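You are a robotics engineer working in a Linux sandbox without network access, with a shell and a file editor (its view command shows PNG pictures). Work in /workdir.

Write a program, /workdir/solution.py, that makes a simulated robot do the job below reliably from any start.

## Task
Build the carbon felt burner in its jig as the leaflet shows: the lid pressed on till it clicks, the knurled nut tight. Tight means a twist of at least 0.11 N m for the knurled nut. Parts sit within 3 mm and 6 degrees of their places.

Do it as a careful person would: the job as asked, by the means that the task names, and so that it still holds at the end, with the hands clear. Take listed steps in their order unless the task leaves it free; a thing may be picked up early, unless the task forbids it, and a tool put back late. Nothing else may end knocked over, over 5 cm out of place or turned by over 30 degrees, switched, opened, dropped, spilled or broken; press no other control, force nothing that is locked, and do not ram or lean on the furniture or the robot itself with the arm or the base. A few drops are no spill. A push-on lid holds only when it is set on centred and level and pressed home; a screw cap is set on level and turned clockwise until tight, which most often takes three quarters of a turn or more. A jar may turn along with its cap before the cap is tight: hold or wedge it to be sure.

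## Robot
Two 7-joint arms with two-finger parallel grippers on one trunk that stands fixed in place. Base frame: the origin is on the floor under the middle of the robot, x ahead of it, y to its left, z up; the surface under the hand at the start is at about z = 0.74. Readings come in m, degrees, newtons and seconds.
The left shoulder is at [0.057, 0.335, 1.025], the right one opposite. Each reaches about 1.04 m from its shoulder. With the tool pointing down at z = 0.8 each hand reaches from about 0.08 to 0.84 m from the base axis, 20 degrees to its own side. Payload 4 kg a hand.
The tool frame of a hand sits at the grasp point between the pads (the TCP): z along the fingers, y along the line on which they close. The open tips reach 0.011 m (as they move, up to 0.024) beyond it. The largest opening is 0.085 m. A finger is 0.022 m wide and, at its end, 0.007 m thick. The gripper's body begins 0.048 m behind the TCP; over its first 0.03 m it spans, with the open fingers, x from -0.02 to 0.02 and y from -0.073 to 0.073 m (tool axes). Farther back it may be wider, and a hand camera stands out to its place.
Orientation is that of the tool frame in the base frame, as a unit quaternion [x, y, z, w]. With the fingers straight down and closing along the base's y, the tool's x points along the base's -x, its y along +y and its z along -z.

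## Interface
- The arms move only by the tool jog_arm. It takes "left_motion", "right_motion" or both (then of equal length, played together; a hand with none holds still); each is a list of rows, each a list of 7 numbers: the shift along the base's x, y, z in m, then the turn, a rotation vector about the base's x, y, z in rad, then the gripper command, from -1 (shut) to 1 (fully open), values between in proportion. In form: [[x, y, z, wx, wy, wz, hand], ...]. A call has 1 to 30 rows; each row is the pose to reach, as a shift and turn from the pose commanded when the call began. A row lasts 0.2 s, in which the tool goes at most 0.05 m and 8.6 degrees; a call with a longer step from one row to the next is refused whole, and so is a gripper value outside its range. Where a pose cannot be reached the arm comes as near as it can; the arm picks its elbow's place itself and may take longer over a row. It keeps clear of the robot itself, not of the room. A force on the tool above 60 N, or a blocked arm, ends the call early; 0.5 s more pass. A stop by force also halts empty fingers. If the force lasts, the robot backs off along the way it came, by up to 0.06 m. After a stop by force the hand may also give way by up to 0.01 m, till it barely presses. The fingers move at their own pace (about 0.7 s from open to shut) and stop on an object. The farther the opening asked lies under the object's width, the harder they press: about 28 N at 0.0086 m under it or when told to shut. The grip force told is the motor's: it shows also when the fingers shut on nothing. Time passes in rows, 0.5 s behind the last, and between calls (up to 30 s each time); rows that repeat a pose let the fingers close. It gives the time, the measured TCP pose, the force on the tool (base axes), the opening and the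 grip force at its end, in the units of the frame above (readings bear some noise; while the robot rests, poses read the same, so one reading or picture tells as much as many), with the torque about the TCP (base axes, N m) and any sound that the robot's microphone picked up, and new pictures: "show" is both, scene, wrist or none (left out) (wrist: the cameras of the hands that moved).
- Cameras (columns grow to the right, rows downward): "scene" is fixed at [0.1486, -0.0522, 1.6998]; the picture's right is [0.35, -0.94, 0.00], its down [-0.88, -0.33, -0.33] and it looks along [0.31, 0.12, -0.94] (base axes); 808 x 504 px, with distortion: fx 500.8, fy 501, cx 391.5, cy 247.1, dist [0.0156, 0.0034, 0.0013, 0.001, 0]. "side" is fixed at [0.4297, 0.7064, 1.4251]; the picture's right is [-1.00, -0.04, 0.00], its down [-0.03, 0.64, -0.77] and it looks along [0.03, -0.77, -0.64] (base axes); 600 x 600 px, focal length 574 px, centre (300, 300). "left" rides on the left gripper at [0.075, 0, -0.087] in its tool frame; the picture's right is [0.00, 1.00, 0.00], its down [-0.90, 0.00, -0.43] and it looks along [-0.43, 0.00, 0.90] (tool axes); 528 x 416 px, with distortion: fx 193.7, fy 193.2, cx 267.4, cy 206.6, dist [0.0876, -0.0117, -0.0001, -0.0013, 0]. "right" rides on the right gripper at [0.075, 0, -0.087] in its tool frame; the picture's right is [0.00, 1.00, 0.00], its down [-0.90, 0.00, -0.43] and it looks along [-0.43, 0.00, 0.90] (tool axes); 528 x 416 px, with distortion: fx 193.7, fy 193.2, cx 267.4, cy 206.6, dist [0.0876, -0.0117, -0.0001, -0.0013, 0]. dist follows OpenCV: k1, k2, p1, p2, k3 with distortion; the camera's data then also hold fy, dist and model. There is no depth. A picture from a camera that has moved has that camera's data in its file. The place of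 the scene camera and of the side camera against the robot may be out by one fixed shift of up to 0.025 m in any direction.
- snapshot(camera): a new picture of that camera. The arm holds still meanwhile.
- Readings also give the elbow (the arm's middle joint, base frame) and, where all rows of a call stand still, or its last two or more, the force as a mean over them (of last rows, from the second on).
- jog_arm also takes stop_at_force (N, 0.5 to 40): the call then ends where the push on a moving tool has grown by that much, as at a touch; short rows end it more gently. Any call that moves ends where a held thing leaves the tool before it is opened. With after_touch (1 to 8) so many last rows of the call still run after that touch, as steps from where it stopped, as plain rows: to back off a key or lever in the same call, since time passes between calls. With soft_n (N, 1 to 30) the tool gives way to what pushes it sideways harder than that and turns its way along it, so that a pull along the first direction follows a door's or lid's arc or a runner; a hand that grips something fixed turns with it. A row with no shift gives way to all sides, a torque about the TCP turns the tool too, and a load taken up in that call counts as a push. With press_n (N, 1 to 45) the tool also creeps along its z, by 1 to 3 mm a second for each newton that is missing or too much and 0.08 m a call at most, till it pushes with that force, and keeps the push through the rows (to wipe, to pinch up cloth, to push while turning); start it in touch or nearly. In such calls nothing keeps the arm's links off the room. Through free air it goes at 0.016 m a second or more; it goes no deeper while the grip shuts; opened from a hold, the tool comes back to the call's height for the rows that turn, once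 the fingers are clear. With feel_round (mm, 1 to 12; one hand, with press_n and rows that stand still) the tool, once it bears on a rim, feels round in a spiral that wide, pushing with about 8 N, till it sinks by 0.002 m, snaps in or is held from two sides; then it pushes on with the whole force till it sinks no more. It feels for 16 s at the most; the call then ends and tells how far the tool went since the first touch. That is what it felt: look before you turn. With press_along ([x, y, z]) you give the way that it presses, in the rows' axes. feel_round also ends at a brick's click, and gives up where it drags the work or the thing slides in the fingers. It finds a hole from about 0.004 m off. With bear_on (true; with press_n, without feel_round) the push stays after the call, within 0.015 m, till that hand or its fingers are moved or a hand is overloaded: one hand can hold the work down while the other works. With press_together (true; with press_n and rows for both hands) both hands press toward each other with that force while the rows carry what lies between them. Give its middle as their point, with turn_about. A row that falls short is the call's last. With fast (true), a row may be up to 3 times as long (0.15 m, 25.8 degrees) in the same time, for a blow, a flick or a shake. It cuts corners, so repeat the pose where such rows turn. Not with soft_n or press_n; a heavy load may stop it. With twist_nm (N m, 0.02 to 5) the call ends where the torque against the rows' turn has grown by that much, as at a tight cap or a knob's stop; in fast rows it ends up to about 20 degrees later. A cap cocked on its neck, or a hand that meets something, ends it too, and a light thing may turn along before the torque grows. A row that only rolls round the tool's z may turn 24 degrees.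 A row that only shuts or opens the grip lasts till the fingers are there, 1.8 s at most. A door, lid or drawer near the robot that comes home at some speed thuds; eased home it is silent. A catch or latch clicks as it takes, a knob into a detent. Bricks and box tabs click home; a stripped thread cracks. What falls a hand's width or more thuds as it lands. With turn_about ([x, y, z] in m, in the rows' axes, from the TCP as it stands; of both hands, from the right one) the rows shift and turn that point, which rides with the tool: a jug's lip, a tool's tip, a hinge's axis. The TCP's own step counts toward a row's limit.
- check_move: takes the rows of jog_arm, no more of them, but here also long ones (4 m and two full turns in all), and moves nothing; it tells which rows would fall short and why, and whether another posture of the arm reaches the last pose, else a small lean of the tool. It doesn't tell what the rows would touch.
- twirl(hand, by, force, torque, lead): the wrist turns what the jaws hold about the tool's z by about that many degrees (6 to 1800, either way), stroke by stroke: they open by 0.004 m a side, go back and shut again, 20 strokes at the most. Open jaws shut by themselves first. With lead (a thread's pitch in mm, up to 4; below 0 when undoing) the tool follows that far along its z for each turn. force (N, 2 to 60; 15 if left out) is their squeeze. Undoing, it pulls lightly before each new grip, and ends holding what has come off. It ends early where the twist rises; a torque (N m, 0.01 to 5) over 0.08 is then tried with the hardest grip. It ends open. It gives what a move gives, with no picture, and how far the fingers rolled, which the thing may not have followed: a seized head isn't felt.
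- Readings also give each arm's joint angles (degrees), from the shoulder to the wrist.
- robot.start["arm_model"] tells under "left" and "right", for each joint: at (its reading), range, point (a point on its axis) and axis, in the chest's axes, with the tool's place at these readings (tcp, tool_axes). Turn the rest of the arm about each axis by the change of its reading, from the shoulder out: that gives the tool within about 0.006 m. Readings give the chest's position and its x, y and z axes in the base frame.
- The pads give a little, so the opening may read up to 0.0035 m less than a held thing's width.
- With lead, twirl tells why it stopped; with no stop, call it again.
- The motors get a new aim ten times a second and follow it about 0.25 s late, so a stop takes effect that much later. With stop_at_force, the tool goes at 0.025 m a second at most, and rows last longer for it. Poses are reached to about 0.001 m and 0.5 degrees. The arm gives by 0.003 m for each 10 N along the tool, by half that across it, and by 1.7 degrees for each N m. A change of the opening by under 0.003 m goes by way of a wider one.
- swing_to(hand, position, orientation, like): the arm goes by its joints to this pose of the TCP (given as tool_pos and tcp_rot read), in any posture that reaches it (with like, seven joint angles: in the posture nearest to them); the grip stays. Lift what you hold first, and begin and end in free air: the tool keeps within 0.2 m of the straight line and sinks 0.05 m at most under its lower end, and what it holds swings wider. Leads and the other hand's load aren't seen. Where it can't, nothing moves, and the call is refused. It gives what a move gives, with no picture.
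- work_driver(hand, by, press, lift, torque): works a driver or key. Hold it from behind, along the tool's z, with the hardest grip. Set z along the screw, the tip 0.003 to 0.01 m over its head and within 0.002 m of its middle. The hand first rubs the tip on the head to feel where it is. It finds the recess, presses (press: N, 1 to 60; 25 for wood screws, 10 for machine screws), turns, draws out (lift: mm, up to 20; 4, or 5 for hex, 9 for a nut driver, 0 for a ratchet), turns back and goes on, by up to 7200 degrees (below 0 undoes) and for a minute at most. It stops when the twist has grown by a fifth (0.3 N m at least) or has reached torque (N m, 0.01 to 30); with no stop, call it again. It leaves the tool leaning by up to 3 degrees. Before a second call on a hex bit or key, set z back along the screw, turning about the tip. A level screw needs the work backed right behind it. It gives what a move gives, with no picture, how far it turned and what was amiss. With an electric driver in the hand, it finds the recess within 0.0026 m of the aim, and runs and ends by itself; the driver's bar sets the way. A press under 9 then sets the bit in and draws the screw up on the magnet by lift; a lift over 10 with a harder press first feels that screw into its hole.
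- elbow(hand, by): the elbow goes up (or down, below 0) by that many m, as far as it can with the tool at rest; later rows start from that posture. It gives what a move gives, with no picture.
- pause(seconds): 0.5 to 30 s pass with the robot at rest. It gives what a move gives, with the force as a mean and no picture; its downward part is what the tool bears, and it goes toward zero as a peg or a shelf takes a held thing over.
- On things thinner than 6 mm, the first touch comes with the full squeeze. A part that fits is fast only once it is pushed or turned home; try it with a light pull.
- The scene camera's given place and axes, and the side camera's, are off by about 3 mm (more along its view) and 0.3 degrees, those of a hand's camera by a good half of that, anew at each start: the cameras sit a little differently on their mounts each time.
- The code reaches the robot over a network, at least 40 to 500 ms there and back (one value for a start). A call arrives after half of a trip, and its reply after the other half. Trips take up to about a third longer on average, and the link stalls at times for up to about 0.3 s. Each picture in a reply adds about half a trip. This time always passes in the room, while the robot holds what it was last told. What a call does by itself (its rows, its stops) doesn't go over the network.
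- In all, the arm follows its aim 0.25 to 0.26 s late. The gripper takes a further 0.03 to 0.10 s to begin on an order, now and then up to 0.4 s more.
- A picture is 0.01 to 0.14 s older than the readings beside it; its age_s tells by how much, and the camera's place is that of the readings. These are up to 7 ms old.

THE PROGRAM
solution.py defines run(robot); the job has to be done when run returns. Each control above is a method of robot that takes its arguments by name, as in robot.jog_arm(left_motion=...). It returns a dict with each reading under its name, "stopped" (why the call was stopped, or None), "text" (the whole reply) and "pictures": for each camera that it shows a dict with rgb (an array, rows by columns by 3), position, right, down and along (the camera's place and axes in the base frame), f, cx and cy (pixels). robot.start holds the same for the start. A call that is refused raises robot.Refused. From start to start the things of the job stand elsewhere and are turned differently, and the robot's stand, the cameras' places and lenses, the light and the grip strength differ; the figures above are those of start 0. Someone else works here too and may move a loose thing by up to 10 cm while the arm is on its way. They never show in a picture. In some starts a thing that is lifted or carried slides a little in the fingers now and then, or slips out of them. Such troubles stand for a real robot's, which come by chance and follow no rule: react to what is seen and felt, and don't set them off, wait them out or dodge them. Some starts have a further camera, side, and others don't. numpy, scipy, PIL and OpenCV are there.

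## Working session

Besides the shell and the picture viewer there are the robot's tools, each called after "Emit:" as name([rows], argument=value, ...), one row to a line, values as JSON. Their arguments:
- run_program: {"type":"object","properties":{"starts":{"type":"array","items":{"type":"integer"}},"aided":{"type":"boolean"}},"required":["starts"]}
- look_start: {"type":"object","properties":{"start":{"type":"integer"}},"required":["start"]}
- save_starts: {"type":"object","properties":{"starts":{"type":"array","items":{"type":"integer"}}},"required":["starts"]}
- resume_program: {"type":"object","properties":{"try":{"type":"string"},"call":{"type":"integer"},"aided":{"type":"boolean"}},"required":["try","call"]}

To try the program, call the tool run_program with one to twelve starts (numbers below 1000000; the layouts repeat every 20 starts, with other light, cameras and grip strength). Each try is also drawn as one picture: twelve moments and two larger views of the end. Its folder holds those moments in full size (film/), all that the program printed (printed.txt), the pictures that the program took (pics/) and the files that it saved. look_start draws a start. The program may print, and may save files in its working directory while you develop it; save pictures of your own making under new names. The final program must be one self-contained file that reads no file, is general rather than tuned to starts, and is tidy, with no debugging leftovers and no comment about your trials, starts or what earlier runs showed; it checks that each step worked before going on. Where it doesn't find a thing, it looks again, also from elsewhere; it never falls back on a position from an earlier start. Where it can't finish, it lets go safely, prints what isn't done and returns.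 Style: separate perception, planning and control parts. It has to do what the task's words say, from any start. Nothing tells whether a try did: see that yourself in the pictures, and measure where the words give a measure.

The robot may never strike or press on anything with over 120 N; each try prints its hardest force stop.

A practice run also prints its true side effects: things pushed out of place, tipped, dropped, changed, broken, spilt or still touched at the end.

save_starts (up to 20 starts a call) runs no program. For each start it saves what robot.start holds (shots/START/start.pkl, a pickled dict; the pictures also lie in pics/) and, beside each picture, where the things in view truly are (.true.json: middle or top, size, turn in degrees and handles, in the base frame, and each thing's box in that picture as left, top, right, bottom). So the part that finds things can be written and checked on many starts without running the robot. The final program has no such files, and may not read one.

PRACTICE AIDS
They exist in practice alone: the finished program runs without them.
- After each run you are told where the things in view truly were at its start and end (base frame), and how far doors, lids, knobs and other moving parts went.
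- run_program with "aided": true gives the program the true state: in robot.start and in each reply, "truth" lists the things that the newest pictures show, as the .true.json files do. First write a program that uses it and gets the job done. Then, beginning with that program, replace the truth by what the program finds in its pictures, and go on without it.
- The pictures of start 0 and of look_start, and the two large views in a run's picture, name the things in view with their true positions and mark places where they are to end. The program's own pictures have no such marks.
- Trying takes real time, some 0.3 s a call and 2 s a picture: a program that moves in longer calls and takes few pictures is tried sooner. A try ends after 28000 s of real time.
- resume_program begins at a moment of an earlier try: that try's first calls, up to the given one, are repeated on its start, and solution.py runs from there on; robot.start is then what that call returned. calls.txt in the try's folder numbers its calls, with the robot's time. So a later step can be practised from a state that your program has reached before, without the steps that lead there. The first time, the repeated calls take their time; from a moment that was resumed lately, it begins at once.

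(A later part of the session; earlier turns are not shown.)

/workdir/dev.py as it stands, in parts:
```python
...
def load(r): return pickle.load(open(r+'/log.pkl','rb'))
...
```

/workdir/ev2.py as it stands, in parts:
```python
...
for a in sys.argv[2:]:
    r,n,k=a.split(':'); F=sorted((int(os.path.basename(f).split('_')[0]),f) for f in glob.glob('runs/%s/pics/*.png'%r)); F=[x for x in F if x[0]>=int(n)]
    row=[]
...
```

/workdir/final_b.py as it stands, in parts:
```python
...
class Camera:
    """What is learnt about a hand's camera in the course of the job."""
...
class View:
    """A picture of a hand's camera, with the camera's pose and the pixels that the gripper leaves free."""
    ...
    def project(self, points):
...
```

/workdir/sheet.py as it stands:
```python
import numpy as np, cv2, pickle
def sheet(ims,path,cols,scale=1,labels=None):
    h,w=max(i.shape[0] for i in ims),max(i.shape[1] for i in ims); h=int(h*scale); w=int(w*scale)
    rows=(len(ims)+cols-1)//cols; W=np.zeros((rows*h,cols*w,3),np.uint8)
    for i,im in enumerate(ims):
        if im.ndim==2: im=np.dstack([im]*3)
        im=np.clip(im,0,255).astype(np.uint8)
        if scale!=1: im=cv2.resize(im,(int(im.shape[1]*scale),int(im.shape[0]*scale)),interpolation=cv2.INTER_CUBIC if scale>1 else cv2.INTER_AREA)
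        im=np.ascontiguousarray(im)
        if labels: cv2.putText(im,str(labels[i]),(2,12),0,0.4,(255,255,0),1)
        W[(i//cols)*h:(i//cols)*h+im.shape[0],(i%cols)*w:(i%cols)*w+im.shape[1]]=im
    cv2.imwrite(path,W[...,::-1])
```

View /workdir/ev047.png

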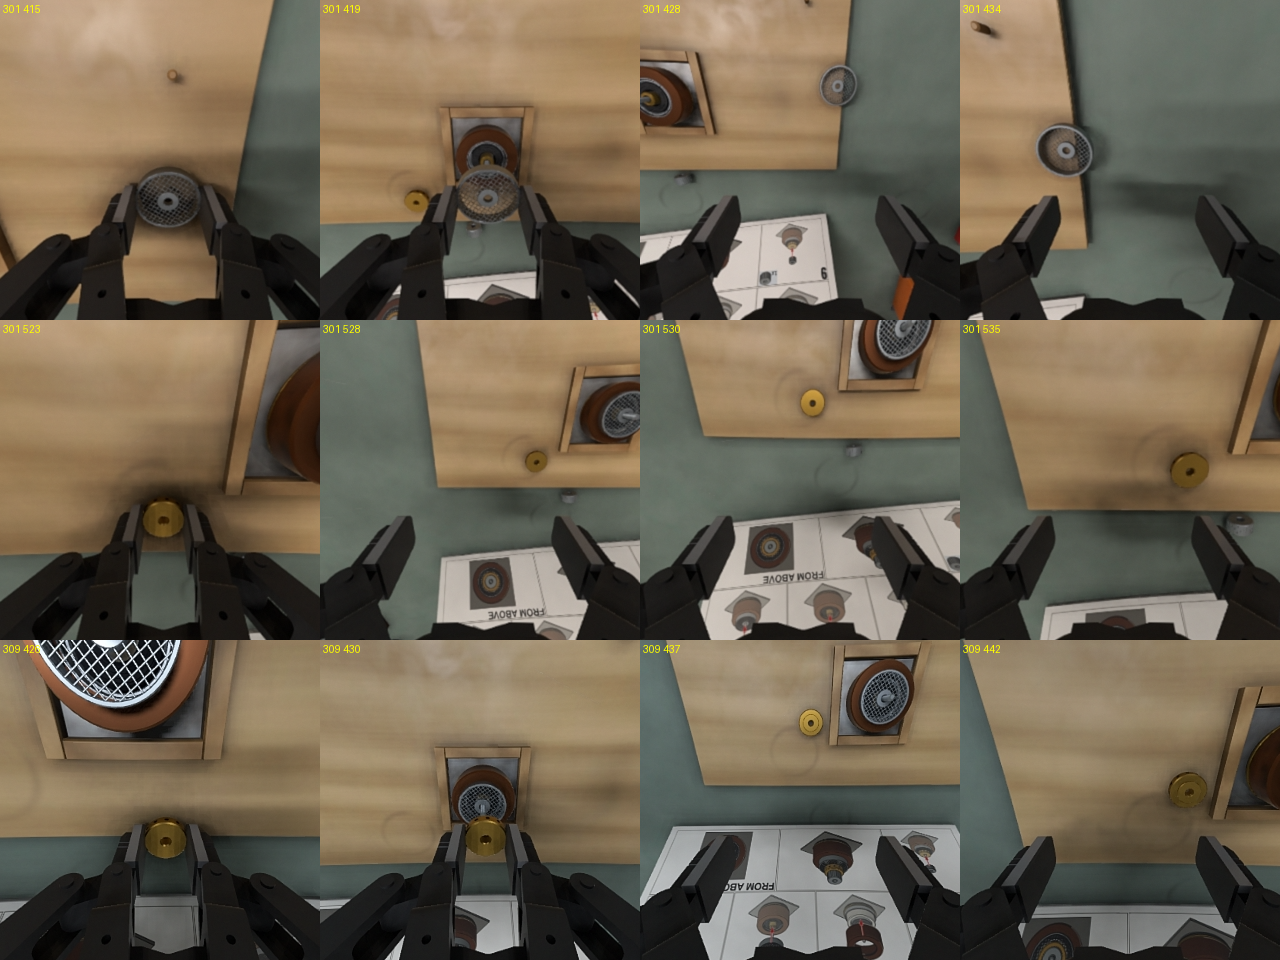

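```bash
cd /workdir; cmp solution.py final_b.py && python3 - <<'E'
import glob,os,numpy as np,json,cv2
from PIL import Image,ImageDraw
from dev import *
def shot(r,n,P,half=0.03):
    f=[f for f in glob.glob('runs/%s/pics/*.png'%r) if int(os.path.basename(f).split('_')[0])==n][0]
    j=json.load(open(f[:-3]+'json')); j['rgb']=np.array(Image.open(f).convert('RGB')); v=View(j,Camera(),0.08)
    uv=v.project(np.array(P)); h=half/np.linalg.norm(v.position-P)*194; sc=150/h
    im=cv2.warpAffine(v.rgb,np.array([[sc,0,150-uv[0]*sc],[0,sc,150-uv[1]*sc]]),(300,300),flags=cv2.INTER_CUBIC)
    im=Image.fromarray(((im/255.)**.7*255).astype(np.uint8)); ImageDraw.Draw(im).text((3,3),'%s %d'%(r[-3:],n),fill=(255,255,0)); return np.array(im)
N=lambda r:sorted(int(os.path.basename(f).split('_')[0]) for f in glob.glob('runs/%s/pics/*.png'%r))
a=N('047_start309'); b=N('047_start301')
ims=[shot('047_start309',442,[.44,-.12,.757]),shot('047_start309',a[a.index(531)-1],[.46,-.17,.757]),shot('047_start309',531,[.46,-.17,.757]),shot('047_start301',b[b.index(489)-1],[.52,.12,.757],.04),shot('047_start301',b[b.index(548)-1],[.59,-.12,.757])]
Image.fromarray(np.hstack(ims)).save('up047.png')
E
```

```text
(no output)
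```

View /workdir/up047.png

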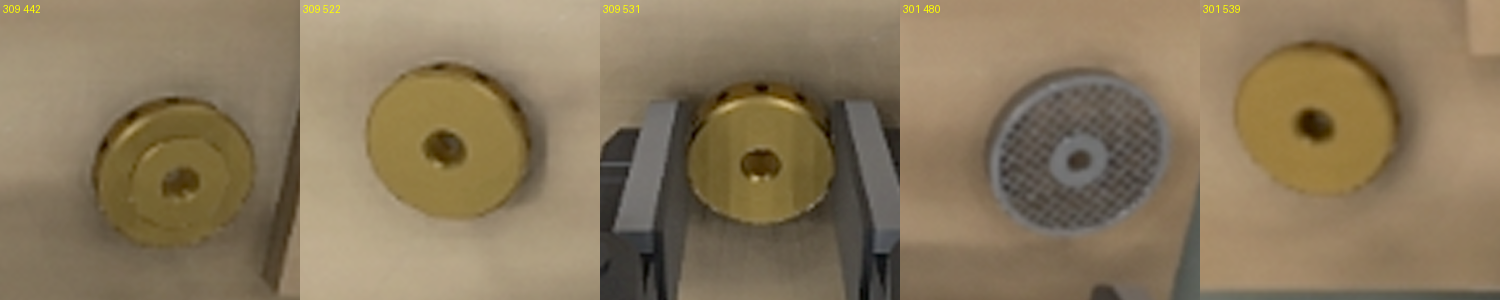

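Emit:
run_program(starts=[310,311,312,313,314,315,316,317,318,319])

```text
start 310: the program ran to its end; ended at 927 s after 506 calls; force stops 0; side effects: none; picture: runs/048_start310/film.png
truly, at the start (base frame, m): brass core tube middle [0.506, -0.051, 0.768], turned -75.0 degrees; carbon felt coil middle [0.481, 0.017, 0.764], turned 12.0 degrees; drilled inner wall middle [0.537, 0.199, 0.764], turned 16.0 degrees; white wick ring middle [0.516, 0.096, 0.763], turned 31.0 degrees; gauze cover middle [0.522, -0.152, 0.756], turned -158.0 degrees; brass flame spreader middle [0.491, -0.265, 0.745], turned -82.0 degrees; brown burner lid middle [0.401, -0.034, 0.759], turned 44.0 degrees; knurled nut middle [0.702, -0.197, 0.746], turned -63.0 degrees; burner tin middle [0.575, 0.0, 0.78], turned -90.0 degrees; felt burner project board middle [0.545, 0.0, 0.752], turned -90.0 degrees; red lead middle [0.684, 0.46, 0.743]; felt burner leaflet middle [0.893, 0.054, 0.873], turned -86.0 degrees; red plug middle [0.802, 0.43, 0.746], turned -90.0 degrees
truly, at the end (base frame, m): brass core tube middle [0.575, 0.0, 0.772], turned -73.0 degrees; carbon felt coil middle [0.575, 0.0, 0.768], turned 12.0 degrees; drilled inner wall middle [0.575, 0.0, 0.768], turned 11.0 degrees; white wick ring middle [0.575, 0.0, 0.767], turned 21.0 degrees; gauze cover middle [0.575, 0.0, 0.787], turned -171.0 degrees; brass flame spreader middle [0.575, 0.0, 0.796], turned -83.0 degrees; brown burner lid middle [0.575, 0.0, 0.771], turned 42.0 degrees; knurled nut middle [0.575, 0.0, 0.807], turned -26.0 degrees

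start 311: the program ran to its end; ended at 915 s after 407 calls; force stops 0; side effects: none; picture: runs/048_start311/film.png
truly, at the start (base frame, m): brass core tube middle [0.298, 0.19, 0.756], turned -9.0 degrees; carbon felt coil middle [0.237, 0.024, 0.752], turned -33.0 degrees; drilled inner wall middle [0.274, -0.178, 0.764], turned -161.0 degrees; white wick ring middle [0.411, -0.143, 0.763], turned 56.0 degrees; gauze cover middle [0.365, 0.164, 0.755], turned -67.0 degrees; brass flame spreader middle [0.303, -0.274, 0.745], turned -17.0 degrees; brown burner lid middle [0.578, -0.016, 0.75], turned 23.0 degrees; knurled nut middle [0.564, -0.102, 0.746], turned 25.0 degrees; burner tin middle [0.425, -0.05, 0.78], turned -90.0 degrees; felt burner project board middle [0.395, -0.05, 0.752], turned -90.0 degrees; felt burner leaflet middle [0.75, -0.002, 0.873], turned -91.0 degrees; red lead middle [0.534, 0.41, 0.743]; red plug middle [0.652, 0.38, 0.746], turned -90.0 degrees
truly, at the end (base frame, m): brass core tube middle [0.425, -0.05, 0.772], turned -10.0 degrees; carbon felt coil middle [0.425, -0.05, 0.768], turned -34.0 degrees; drilled inner wall middle [0.425, -0.051, 0.768], turned -162.0 degrees; white wick ring middle [0.425, -0.05, 0.767], turned 105.0 degrees; gauze cover middle [0.425, -0.05, 0.787], turned -162.0 degrees; brass flame spreader middle [0.425, -0.05, 0.796], turned 72.0 degrees; brown burner lid middle [0.425, -0.05, 0.771], turned 22.0 degrees; knurled nut middle [0.425, -0.05, 0.807], turned 5.0 degrees; red lead middle [0.534, 0.41, 0.743]; grey lead middle [0.534, 0.55, 0.742]; red plug middle [0.652, 0.38, 0.746], turned -90.0 degrees; red plug middle [0.652, 0.44, 0.746], turned -90.0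 degrees

start 312: the program ran to its end; ended at 898 s after 527 calls; force stops 0; side effects: none; picture: runs/048_start312/film.png
truly, at the start (base frame, m): brass core tube middle [0.515, 0.1, 0.768], turned -1.0 degrees; carbon felt coil middle [0.605, 0.044, 0.752], turned 162.0 degrees; drilled inner wall middle [0.591, -0.112, 0.758], turned 46.0 degrees; white wick ring middle [0.335, -0.046, 0.763], turned -75.0 degrees; gauze cover middle [0.359, 0.054, 0.756], turned 68.0 degrees; brass flame spreader middle [0.449, 0.083, 0.757], turned -102.0 degrees; brown burner lid middle [0.406, -0.273, 0.75], turned 162.0 degrees; knurled nut middle [0.603, -0.038, 0.746], turned -57.0 degrees; burner tin middle [0.475, 0.0, 0.78], turned -90.0 degrees; felt burner project board middle [0.445, 0.0, 0.752], turned -90.0 degrees; felt burner leaflet middle [0.785, -0.065, 0.873], turned -82.0 degrees; red lead middle [0.584, 0.46, 0.743]; cork sanding block middle [0.765, -0.57, 0.756], turned -67.0 degrees; red plug middle [0.702, 0.43, 0.746], turned -90.0 degrees; tin of stove black middle [0.86, -0.475, 0.755], turned -71.0 degrees
truly, at the end (base frame, m): brass core tube middle [0.475, 0.0, 0.772], turned -1.0 degrees; carbon felt coil middle [0.475, 0.0, 0.768], turned 163.0 degrees; drilled inner wall middle [0.475, 0.0, 0.768], turned 27.0 degrees; white wick ring middle [0.475, 0.0, 0.767], turned -75.0 degrees; gauze cover middle [0.475, 0.0, 0.787], turned 67.0 degrees; brass flame spreader middle [0.475, 0.0, 0.796], turned -100.0 degrees; brown burner lid middle [0.475, 0.0, 0.771], turned 161.0 degrees; knurled nut middle [0.475, 0.0, 0.807], turned -9.0 degrees; red lead middle [0.584, 0.46, 0.743]

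start 313: the program ran to its end; ended at 781 s after 409 calls; force stops 0; side effects: none; picture: runs/048_start313/film.png
truly, at the start (base frame, m): brass core tube middle [0.253, 0.019, 0.756], turned 72.0 degrees; carbon felt coil middle [0.267, -0.111, 0.764], turned 99.0 degrees; drilled inner wall middle [0.538, 0.108, 0.759], turned 96.0 degrees; white wick ring middle [0.393, 0.235, 0.751], turned 30.0 degrees; gauze cover middle [0.471, -0.246, 0.744], turned -49.0 degrees; brass flame spreader middle [0.287, 0.126, 0.757], turned -57.0 degrees; brown burner lid middle [0.292, -0.255, 0.75], turned 123.0 degrees; knurled nut middle [0.227, 0.07, 0.746], turned -49.0 degrees; burner tin middle [0.425, 0.0, 0.78], turned -90.0 degrees; felt burner project board middle [0.395, 0.0, 0.752], turned -90.0 degrees; felt burner leaflet middle [0.754, -0.031, 0.873], turned -74.0 degrees
truly, at the end (base frame, m): brass core tube middle [0.425, 0.001, 0.772], turned 71.0 degrees; carbon felt coil middle [0.425, 0.0, 0.768], turned 100.0 degrees; drilled inner wall middle [0.426, 0.0, 0.768], turned 96.0 degrees; white wick ring middle [0.426, 0.0, 0.767], turned -58.0 degrees; gauze cover middle [0.426, 0.0, 0.787], turned -1.0 degrees; brass flame spreader middle [0.426, 0.0, 0.796], turned -59.0 degrees; brown burner lid middle [0.425, 0.0, 0.771], turned -178.0 degrees; knurled nut middle [0.425, 0.0, 0.807], turned -72.0 degrees; red lead middle [0.534, 0.46, 0.743]; red plug middle [0.652, 0.43, 0.746], turned -90.0 degrees; grey lead middle [0.534, 0.6, 0.742]; red plug middle [0.652, 0.49, 0.746], turned -90.0 degrees

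start 314: the program ran to its end; ended at 836 s after 444 calls; force stops 0; side effects: none; picture: runs/048_start314/film.png
truly, at the start (base frame, m): brass core tube middle [0.594, 0.079, 0.756], turned -66.0 degrees; carbon felt coil middle [0.552, 0.111, 0.764], turned -144.0 degrees; drilled inner wall middle [0.598, 0.167, 0.752], turned -166.0 degrees; white wick ring middle [0.475, 0.352, 0.751], turned -75.0 degrees; gauze cover middle [0.312, -0.061, 0.755], turned 140.0 degrees; brass flame spreader middle [0.353, 0.02, 0.757], turned -23.0 degrees; brown burner lid middle [0.508, -0.148, 0.75], turned -39.0 degrees; knurled nut middle [0.436, -0.052, 0.758], turned -79.0 degrees; burner tin middle [0.475, 0.1, 0.78], turned -90.0 degrees; felt burner project board middle [0.445, 0.1, 0.752], turned -90.0 degrees; felt burner leaflet middle [0.793, 0.104, 0.873], turned -77.0 degrees; red lead middle [0.584, 0.56, 0.743]; red plug middle [0.702, 0.53, 0.746], turned -90.0 degrees
truly, at the end (base frame, m): brass core tube middle [0.476, 0.1, 0.772], turned 63.0 degrees; carbon felt coil middle [0.476, 0.101, 0.768], turned -110.0 degrees; drilled inner wall middle [0.476, 0.101, 0.768], turned -167.0 degrees; white wick ring middle [0.476, 0.1, 0.767], turned -123.0 degrees; gauze cover middle [0.476, 0.1, 0.787], turned 155.0 degrees; brass flame spreader middle [0.476, 0.1, 0.796], turned -36.0 degrees; brown burner lid middle [0.475, 0.1, 0.771], turned 24.0 degrees; knurled nut middle [0.475, 0.1, 0.807], turned -95.0 degrees; red lead middle [0.584, 0.56, 0.743]; burner tin middle [0.475, 0.1, 0.78], turned -91.0 degrees

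start 315: the program ran to its end; ended at 740 s after 387 calls; force stops 0; side effects: none; picture: runs/048_start315/film.png
truly, at the start (base frame, m): brass core tube middle [0.419, 0.158, 0.768], turned -118.0 degrees; carbon felt coil middle [0.242, -0.015, 0.752], turned -120.0 degrees; drilled inner wall middle [0.576, -0.002, 0.752], turned -113.0 degrees; white wick ring middle [0.523, 0.177, 0.763], turned -45.0 degrees; gauze cover middle [0.282, -0.142, 0.756], turned -116.0 degrees; brass flame spreader middle [0.375, -0.193, 0.745], turned 177.0 degrees; brown burner lid middle [0.519, -0.084, 0.762], turned -43.0 degrees; knurled nut middle [0.283, 0.096, 0.758], turned -70.0 degrees; burner tin middle [0.425, 0.05, 0.78], turned -90.0 degrees; felt burner project board middle [0.395, 0.05, 0.752], turned -90.0 degrees; felt burner leaflet middle [0.758, 0.028, 0.873], turned -92.0 degrees
truly, at the end (base frame, m): brass core tube middle [0.425, 0.051, 0.772], turned -119.0 degrees; carbon felt coil middle [0.425, 0.05, 0.768], turned -120.0 degrees; drilled inner wall middle [0.426, 0.05, 0.768], turned -114.0 degrees; white wick ring middle [0.425, 0.051, 0.767], turned -46.0 degrees; gauze cover middle [0.425, 0.051, 0.787], turned -119.0 degrees; brass flame spreader middle [0.425, 0.051, 0.796], turned 178.0 degrees; brown burner lid middle [0.425, 0.05, 0.771], turned -43.0 degrees; knurled nut middle [0.425, 0.05, 0.807], turned -92.0 degrees; red lead middle [0.534, 0.51, 0.743]; red plug middle [0.652, 0.48, 0.746], turned -90.0 degrees

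start 316: the program ran to its end; ended at 750 s after 421 calls; force stops 0; side effects: none; picture: runs/048_start316/film.png
truly, at the start (base frame, m): brass core tube middle [0.512, 0.097, 0.768], turned 104.0 degrees; carbon felt coil middle [0.401, 0.15, 0.752], turned 57.0 degrees; drilled inner wall middle [0.285, 0.021, 0.752], turned 103.0 degrees; white wick ring middle [0.606, -0.108, 0.751], turned 95.0 degrees; gauze cover middle [0.307, -0.173, 0.753], turned 126.0 degrees; brass flame spreader middle [0.444, 0.027, 0.757], turned 34.0 degrees; brown burner lid middle [0.573, -0.19, 0.762], turned -80.0 degrees; knurled nut middle [0.281, -0.364, 0.746], turned 178.0 degrees; burner tin middle [0.475, -0.1, 0.78], turned -90.0 degrees; felt burner project board middle [0.445, -0.1, 0.752], turned -90.0 degrees; felt burner leaflet middle [0.806, -0.166, 0.873], turned -88.0 degrees
truly, at the end (base frame, m): brass core tube middle [0.476, -0.1, 0.772], turned 109.0 degrees; carbon felt coil middle [0.476, -0.1, 0.768], turned 7.0 degrees; drilled inner wall middle [0.476, -0.1, 0.768], turned 102.0 degrees; white wick ring middle [0.476, -0.1, 0.767], turned 95.0 degrees; gauze cover middle [0.476, -0.1, 0.787], turned 127.0 degrees; brass flame spreader middle [0.476, -0.1, 0.796], turned 35.0 degrees; brown burner lid middle [0.475, -0.1, 0.771], turned -81.0 degrees; knurled nut middle [0.475, -0.1, 0.807], turned 159.0 degrees; red lead middle [0.584, 0.36, 0.743]; grey lead middle [0.584, 0.5, 0.742]; burner tin middle [0.475, -0.1, 0.78], turned -91.0 degrees

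start 317: the program ran to its end; ended at 873 s after 420 calls; force stops 0; side effects: none; picture: runs/048_start317/film.png
truly, at the start (base frame, m): brass core tube middle [0.282, 0.201, 0.768], turned -141.0 degrees; carbon felt coil middle [0.551, -0.103, 0.752], turned 56.0 degrees; drilled inner wall middle [0.355, 0.224, 0.758], turned -152.0 degrees; white wick ring middle [0.516, -0.012, 0.763], turned 166.0 degrees; gauze cover middle [0.475, -0.115, 0.756], turned 98.0 degrees; brass flame spreader middle [0.427, 0.107, 0.757], turned 89.0 degrees; brown burner lid middle [0.298, 0.021, 0.762], turned -7.0 degrees; knurled nut middle [0.483, -0.168, 0.758], turned -63.0 degrees; burner tin middle [0.425, 0.0, 0.78], turned -90.0 degrees; felt burner project board middle [0.395, 0.0, 0.752], turned -90.0 degrees; felt burner leaflet middle [0.705, -0.067, 0.873], turned -92.0 degrees; red lead middle [0.534, 0.46, 0.743]; red plug middle [0.652, 0.43, 0.746], turned -90.0 degrees; red plug middle [0.652, 0.49, 0.746], turned -90.0 degrees; grey lead middle [0.534, 0.6, 0.742]; grey plug middle [0.651, 0.57, 0.745], turned -90.0 degrees
truly, at the end (base frame, m): brass core tube middle [0.425, 0.0, 0.772], turned -146.0 degrees; carbon felt coil middle [0.425, 0.0, 0.768], turned 55.0 degrees; drilled inner wall middle [0.425, -0.001, 0.768], turned 121.0 degrees; white wick ring middle [0.424, 0.0, 0.767], turned 169.0 degrees; gauze cover middle [0.425, 0.0, 0.787], turned 89.0 degrees; brass flame spreader middle [0.425, -0.001, 0.796], turned 71.0 degrees; brown burner lid middle [0.425, 0.0, 0.771], turned -9.0 degrees; knurled nut middle [0.425, 0.0, 0.807], turned -83.0 degrees; red lead middle [0.534, 0.46, 0.743]; red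 plug middle [0.652, 0.43, 0.746], turned -90.0 degrees; grey lead middle [0.534, 0.6, 0.742]; red plug middle [0.652, 0.49, 0.746], turned -90.0 degrees

start 318: the program ran to its end; ended at 894 s after 545 calls; force stops 0; side effects: none; picture: runs/048_start318/film.png
truly, at the start (base frame, m): brass core tube middle [0.501, 0.006, 0.768], turned 18.0 degrees; carbon felt coil middle [0.467, 0.3, 0.752], turned 148.0 degrees; drilled inner wall middle [0.378, 0.177, 0.764], turned -86.0 degrees; white wick ring middle [0.292, 0.189, 0.763], turned -166.0 degrees; gauze cover middle [0.271, 0.068, 0.756], turned -145.0 degrees; brass flame spreader middle [0.393, -0.037, 0.757], turned -156.0 degrees; brown burner lid middle [0.453, -0.137, 0.762], turned 121.0 degrees; knurled nut middle [0.57, 0.13, 0.746], turned 177.0 degrees; felt burner leaflet middle [0.742, -0.014, 0.873], turned -90.0 degrees; burner tin middle [0.425, 0.05, 0.78], turned -90.0 degrees; felt burner project board middle [0.395, 0.05, 0.752], turned -90.0 degrees; red lead middle [0.534, 0.51, 0.743]; red plug middle [0.652, 0.48, 0.746], turned -90.0 degrees
truly, at the end (base frame, m): brass core tube middle [0.425, 0.05, 0.772], turned 17.0 degrees; carbon felt coil middle [0.425, 0.05, 0.768], turned 107.0 degrees; drilled inner wall middle [0.425, 0.05, 0.768], turned -86.0 degrees; white wick ring middle [0.425, 0.05, 0.767], turned -168.0 degrees; gauze cover middle [0.424, 0.05, 0.787], turned -146.0 degrees; brass flame spreader middle [0.425, 0.05, 0.796], turned -156.0 degrees; brown burner lid middle [0.425, 0.05, 0.771], turned 119.0 degrees; knurled nut middle [0.425, 0.05, 0.807], turned -73.0 degrees; red lead middle [0.534, 0.51, 0.743];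 red plug middle [0.652, 0.48, 0.746], turned -90.0 degrees

start 319: the program ran to its end; ended at 844 s after 423 calls; force stops 0; side effects: none; picture: runs/048_start319/film.png
truly, at the start (base frame, m): brass core tube middle [0.312, 0.085, 0.768], turned -161.0 degrees; carbon felt coil middle [0.38, -0.021, 0.764], turned 73.0 degrees; drilled inner wall middle [0.491, 0.186, 0.764], turned -88.0 degrees; white wick ring middle [0.501, 0.256, 0.763], turned -133.0 degrees; gauze cover middle [0.451, -0.219, 0.744], turned -175.0 degrees; brass flame spreader middle [0.354, -0.199, 0.745], turned -16.0 degrees; brown burner lid middle [0.506, -0.083, 0.762], turned -152.0 degrees; knurled nut middle [0.492, 0.055, 0.758], turned -70.0 degrees; felt burner leaflet middle [0.673, 0.141, 0.873], turned -93.0 degrees; burner tin middle [0.425, 0.05, 0.78], turned -90.0 degrees; felt burner project board middle [0.395, 0.05, 0.752], turned -90.0 degrees; red lead middle [0.534, 0.51, 0.743]; red plug middle [0.652, 0.48, 0.746], turned -90.0 degrees; red plug middle [0.652, 0.54, 0.746], turned -90.0 degrees
truly, at the end (base frame, m): brass core tube middle [0.425, 0.05, 0.772], turned -161.0 degrees; carbon felt coil middle [0.424, 0.049, 0.768], turned 162.0 degrees; drilled inner wall middle [0.424, 0.049, 0.768], turned -127.0 degrees; white wick ring middle [0.425, 0.049, 0.767], turned -134.0 degrees; gauze cover middle [0.425, 0.051, 0.787], turned 153.0 degrees; brass flame spreader middle [0.424, 0.05, 0.797], turned -51.0 degrees; brown burner lid middle [0.425, 0.05, 0.773], turned -178.0 degrees; knurled nut middle [0.425, 0.05, 0.808], turned 117.0 degrees; red lead middle [0.534, 0.51, 0.743]; red plug middle [0.652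, 0.48, 0.746], turned -90.0 degrees
```

```bash
cd /workdir && cmp solution.py final_b.py && echo same; wc -c runs/048_*/printed.txt; python3 seq.py 048; echo ---; python3 seq.py 047; echo; cat seq.py; echo; cat ev2.py
```

```text
same
0 runs/048_start310/printed.txt
0 runs/048_start311/printed.txt
0 runs/048_start312/printed.txt
0 runs/048_start313/printed.txt
0 runs/048_start314/printed.txt
0 runs/048_start315/printed.txt
0 runs/048_start316/printed.txt
0 runs/048_start317/printed.txt
0 runs/048_start318/printed.txt
0 runs/048_start319/printed.txt
0 total
048_start310 ccg87(0.51,-0.05)h bbccg144(0.48,0.02)h bcccg187(0.54,0.20)h bbccg230(0.52,0.10)h cccccccccg312(0.46,-0.07)h ccg348(0.52,-0.15)h ccg381(0.49,-0.26)h ccg413(0.70,-0.20)h cccccccccg514(0.48,-0.12)h 
048_start311 ccg92(0.30,0.19)h bbccg138(0.24,0.02)h bbccg184(0.28,-0.18)h bbcbg227(0.41,-0.14)h bbccg269(0.58,-0.02)h cccccccg346(0.46,0.11)h ccg381(0.30,-0.27)h ccg414(0.57,-0.10)h 
048_start312 ccg89(0.51,0.10)SSSccg117(0.51,0.10)h bcccg161(0.60,0.04)h bbcccccccg246(0.46,-0.12)h bbccg288(0.34,-0.05)h bbccg331(0.41,-0.27)h ccg370(0.36,0.05)h ccg402(0.48,0.15)h ccg437(0.60,-0.04)h cccccccccg536(0.46,-0.12)h 
048_start313 ccg91(0.25,0.02)h bbccg139(0.27,-0.11)h bbcccccccg225(0.46,0.12)h bbccg267(0.39,0.24)h bbccg311(0.29,-0.25)h ccg347(0.47,-0.25)h ccg382(0.29,0.13)h ccg414(0.23,0.07)h 
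048_start314 ccg90(0.59,0.08)ccbccg136(0.55,0.11)h bbccg179(0.60,0.17)h bbccg224(0.48,0.35)h bbccg271(0.51,-0.15)h ccg302(0.53,-0.07)h cccccccg378(0.53,-0.07)h ccg413(0.35,0.02)cccg450(0.44,-0.05)h 
048_start315 cbg91(0.42,0.16)h bbccg139(0.24,-0.01)h bbccg183(0.58,-0.00)h bbccg228(0.52,0.18)h bbccSSSccg287(0.43,-0.08)h ccg324(0.28,-0.14)h ccg357(0.38,-0.19)h ccg391(0.28,0.10)h 
048_start316 ccg88(0.51,0.10)h bbccg134(0.40,0.15)h bbccg177(0.28,0.02)h bbccg223(0.61,-0.11)h bbccg265(0.57,-0.19)h cccccccg339(0.47,-0.22)h ccg374(0.44,0.03)h ccSSSccg423(0.30,-0.41)h 
048_start317 ccg92(0.28,0.20)h bbccg140(0.55,-0.10)h bbcccccccg225(0.48,0.16)h cbccg270(0.52,-0.01)h bbccg317(0.30,0.02)h ccg355(0.47,-0.11)h ccg392(0.43,0.11)h ccg429(0.48,-0.17)h 
048_start318 ccg89(0.50,0.01)h bbccg134(0.47,0.30)h bbccg178(0.38,0.18)h bbccg220(0.29,0.19)h bbccg265(0.45,-0.14)h ccg304(0.27,0.07)h cbg339(0.39,-0.04)h ccg374(0.57,0.13)SSSccg399(0.57,0.13)h ccg429(0.46,0.16)SSSccg454(0.46,0.12)h cccccccccg551(0.47,0.16)h 
048_start319 ccg92(0.31,0.08)h bbccg140(0.38,-0.02)h cbccg186(0.49,0.19)h bbccg231(0.50,0.26)h bbccg276(0.51,-0.08)h ccg314(0.45,-0.22)h ccg347(0.36,-0.20)h ccg382(0.49,0.06)h 
---
047_start300 ccg91(0.49,0.15)h cbccg136(0.33,0.18)h bbccg180(0.44,0.12)h cccccccccg261(0.48,0.12)h bbcccccccg343(0.48,-0.14)h ccg379(0.35,-0.11)h cccccccg452(0.48,0.12)h cccccccg524(0.48,-0.12)h 
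047_start301 ccg87(0.39,-0.07)h bbccg135(0.60,0.18)h bbccccSSSccg214(0.32,0.01)h bbcccccccg295(0.51,0.08)h bbccg338(0.41,-0.13)h cccccccg415(0.51,0.11)h SSScccccccg489(0.52,0.12)h ccg523(0.59,-0.13)SSSccg548(0.59,-0.12)h cccccccg620(0.48,-0.16)h 
047_start302 ccg91(0.61,0.12)h bbccg136(0.52,0.16)h bbcccccccg222(0.45,-0.12)h bbcccccccg303(0.44,-0.13)h bbccg344(0.55,-0.11)h ccg382(0.62,0.03)h ccg415(0.32,0.00)h ccg452(0.32,-0.19)h 
047_start303 ccg90(0.28,0.22)h bbccg136(0.51,0.08)h bbccg180(0.29,0.13)h bbccg223(0.50,0.23)h bbccg268(0.31,-0.05)h cbg306(0.39,0.14)h ccg342(0.45,-0.14)h ccg379(0.38,0.19)h 
047_start304 ccg90(0.56,-0.21)h bbccg138(0.56,0.10)h bbccg184(0.34,-0.17)h bccccccccg268(0.51,0.07)h bbcccccSSSccg337(0.70,0.08)h ccg375(0.48,-0.33)h ccg408(0.45,-0.14)h ccg440(0.68,-0.21)h 
047_start305 ccg92(0.36,0.07)h bbccg137(0.40,0.06)h bbcccccccg219(0.46,0.17)h bbccg261(0.45,0.31)h bbccg303(0.61,0.12)h ccg341(0.38,-0.25)h ccg376(0.28,0.21)h ccg409(0.32,0.06)h 
047_start306 ccg88(0.34,0.07)h bbccg134(0.45,0.32)h bbccg178(0.47,0.14)h bbccg220(0.40,0.05)h bbccg262(0.50,0.21)h ccg301(0.52,-0.25)h ccg334(0.65,-0.14)h ccg367(0.50,-0.02)h 
047_start307 ccg91(0.52,0.00)h bbccg137(0.56,0.10)h bbccg181(0.47,0.20)h bbccg226(0.29,-0.16)h bbccg268(0.56,-0.19)h ccg307(0.30,0.09)h ccg371(0.23,-0.26)h ccg406(0.37,-0.21)h 
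047_start308 ccg89(0.34,0.27)h bbccg138(0.50,-0.02)h bbccg184(0.33,0.23)h bbcbg229(0.42,-0.06)h bbccg271(0.52,-0.10)h ccg307(0.39,-0.23)h ccg340(0.35,-0.16)h ccg375(0.56,0.07)h 
047_start309 ccccccccccccg169(0.43,-0.22)h bbccg212(0.41,-0.14)h bbccSSSccg270(0.22,-0.03)h bbccg311(0.51,-0.21)h bbccg355(0.46,0.14)h ccg393(0.43,-0.35)h ccg426(0.52,-0.03)h SSSccccccccccccg531(0.46,-0.17)h ccg570(0.29,0.06)h 

"""seq.py PREFIX: kinds of looks per try, from the pictures' camera places"""
from dev import *
import json
for r in sorted(glob.glob('runs/%s*'%sys.argv[1])):
    F=sorted((int(os.path.basename(f).split('_')[0]),f) for f in glob.glob(r+'/pics/*.json') if f.endswith(('left.json','right.json')))
    out=[]; F=[x for x in F if x[0]>0][22:]
    for n,f in F:
        j=json.load(open(f)); A=np.array([j['right'],j['down'],j['along']]); R=A.T@CAMERA_AXES_IN_TOOL; p=np.array(j['position'])-R@CAMERA_IN_TOOL
        k='S' if p[2]>.9 else 'h' if abs(p[2]-.865)<.003 else 'g' if p[2]<.808 else 'b' if abs(p[2]-.84)<.002 else 'c'
        out.append(k+('%d(%.2f,%.2f)'%(n,p[0],p[1]) if k=='g' else ''))
    print(r[5:],''.join(out).replace('h','h '))

"""ev2.py out RUN:from:count ...: contact sheet of a try's pictures"""
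import sys,glob,os,numpy as np
from PIL import Image,ImageDraw
rows=[]
for a in sys.argv[2:]:
    r,n,k=a.split(':'); F=sorted((int(os.path.basename(f).split('_')[0]),f) for f in glob.glob('runs/%s/pics/*.png'%r)); F=[x for x in F if x[0]>=int(n)]
    row=[]
    for i in map(int,k.split(',')):
        im=Image.open(F[i][1]).convert('RGB').crop((104,40,424,360)); ImageDraw.Draw(im).text((3,3),'%s %d'%(r[-3:],F[i][0]),fill=(255,255,0)); row.append(np.array(im))
    rows.append(np.hstack(row))
Image.fromarray(np.vstack(rows)).save(sys.argv[1])
```

```bash
cd /workdir && wc -l solution.py && ls runs | tail -25 && ls runs/048_*319* | head -30
```

```text
1895 solution.py
045_start293
046_start294
046_start295
046_start296
046_start297
047_start300
047_start301
047_start302
047_start303
047_start304
047_start305
047_start306
047_start307
047_start308
047_start309
048_start310
048_start311
048_start312
048_start313
048_start314
048_start315
048_start316
048_start317
048_start318
048_start319
calls.txt
film
film.png
pics
printed.txt
solution.py
```

```bash
cd /workdir && python3 ev2.py ev048a.png 048_start312:85:0,1,2,5,6,7 048_start314:88:0,1,2,3,5,6 048_start314:300:0,1,2,6,9,10 048_start314:410:0,1,2,3,4,5 && python3 ev2.py ev048b.png 048_start318:372:0,1,4,5,6,7 048_start318:427:0,1,5,6,7,17 048_start310:411:0,1,2,6,11,12 048_start312:435:0,1,2,6,11,12; for s in 312 314 318; do echo == $s; ls runs/048_start$s/pics/*.png | xargs -n1 basename | tr '\n' ' ' | sed 's/.png//g; s/_left/L/g; s/_right/R/g'; echo; done
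```

```text
== 312
000L 000R 000_scene 000_side 005L 008L 010L 012L 015L 017L 021L 023L 026L 028L 034R 037R 039R 041R 044R 046R 050R 052R 055R 057R 061R 065R 073L 078L 089L 093L 096L 098L 102L 106L 117L 121L 138L 142L 146L 151L 161L 165L 181L 186L 192R 197R 201R 205R 210R 232R 236R 246R 250R 265R 270R 274R 278R 288R 292R 309R 314R 318R 322R 331R 336R 356L 360L 370L 374L 389L 393L 402L 407L 424R 428R 437R 441R 457R 461R 484R 488R 492R 496R 501R 523R 527R 536R 540R 
== 314
000L 000R 000_scene 000_side 005L 008L 010L 013L 015L 017L 021L 023L 026L 028L 034R 037R 039R 042R 044R 046R 051R 053R 055R 058R 061R 066R 075L 079L 090L 094L 112L 116L 121L 125L 136L 140L 156L 160L 165L 169L 179L 183L 202L 206L 210L 215L 224L 229L 246L 251L 257R 261R 271R 275R 288R 292R 302R 306R 326R 331R 335R 339R 343R 365R 369R 378R 382R 399L 403L 413L 417L 436R 440R 450R 454R 
== 318
000L 000R 000_scene 000_side 005L 008L 010L 012L 015L 017L 021L 023L 025L 028L 034R 037R 039R 041R 044R 046R 050R 052R 054R 057R 060R 065R 073L 078L 089L 093L 111L 115L 120L 124L 134L 139L 155L 159L 164L 168L 178L 182L 198L 202L 206L 211L 220L 225L 240L 244L 251R 255R 265R 269R 290L 294L 304L 308L 325R 329R 339R 343R 360L 364L 374L 378L 380L 382L 385L 389L 399L 403L 415L 420L 429L 433L 435L 437L 440L 444L 454L 458L 474L 478L 499L 503L 507L 511L 515L 537L 542L 551L 555L 
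```

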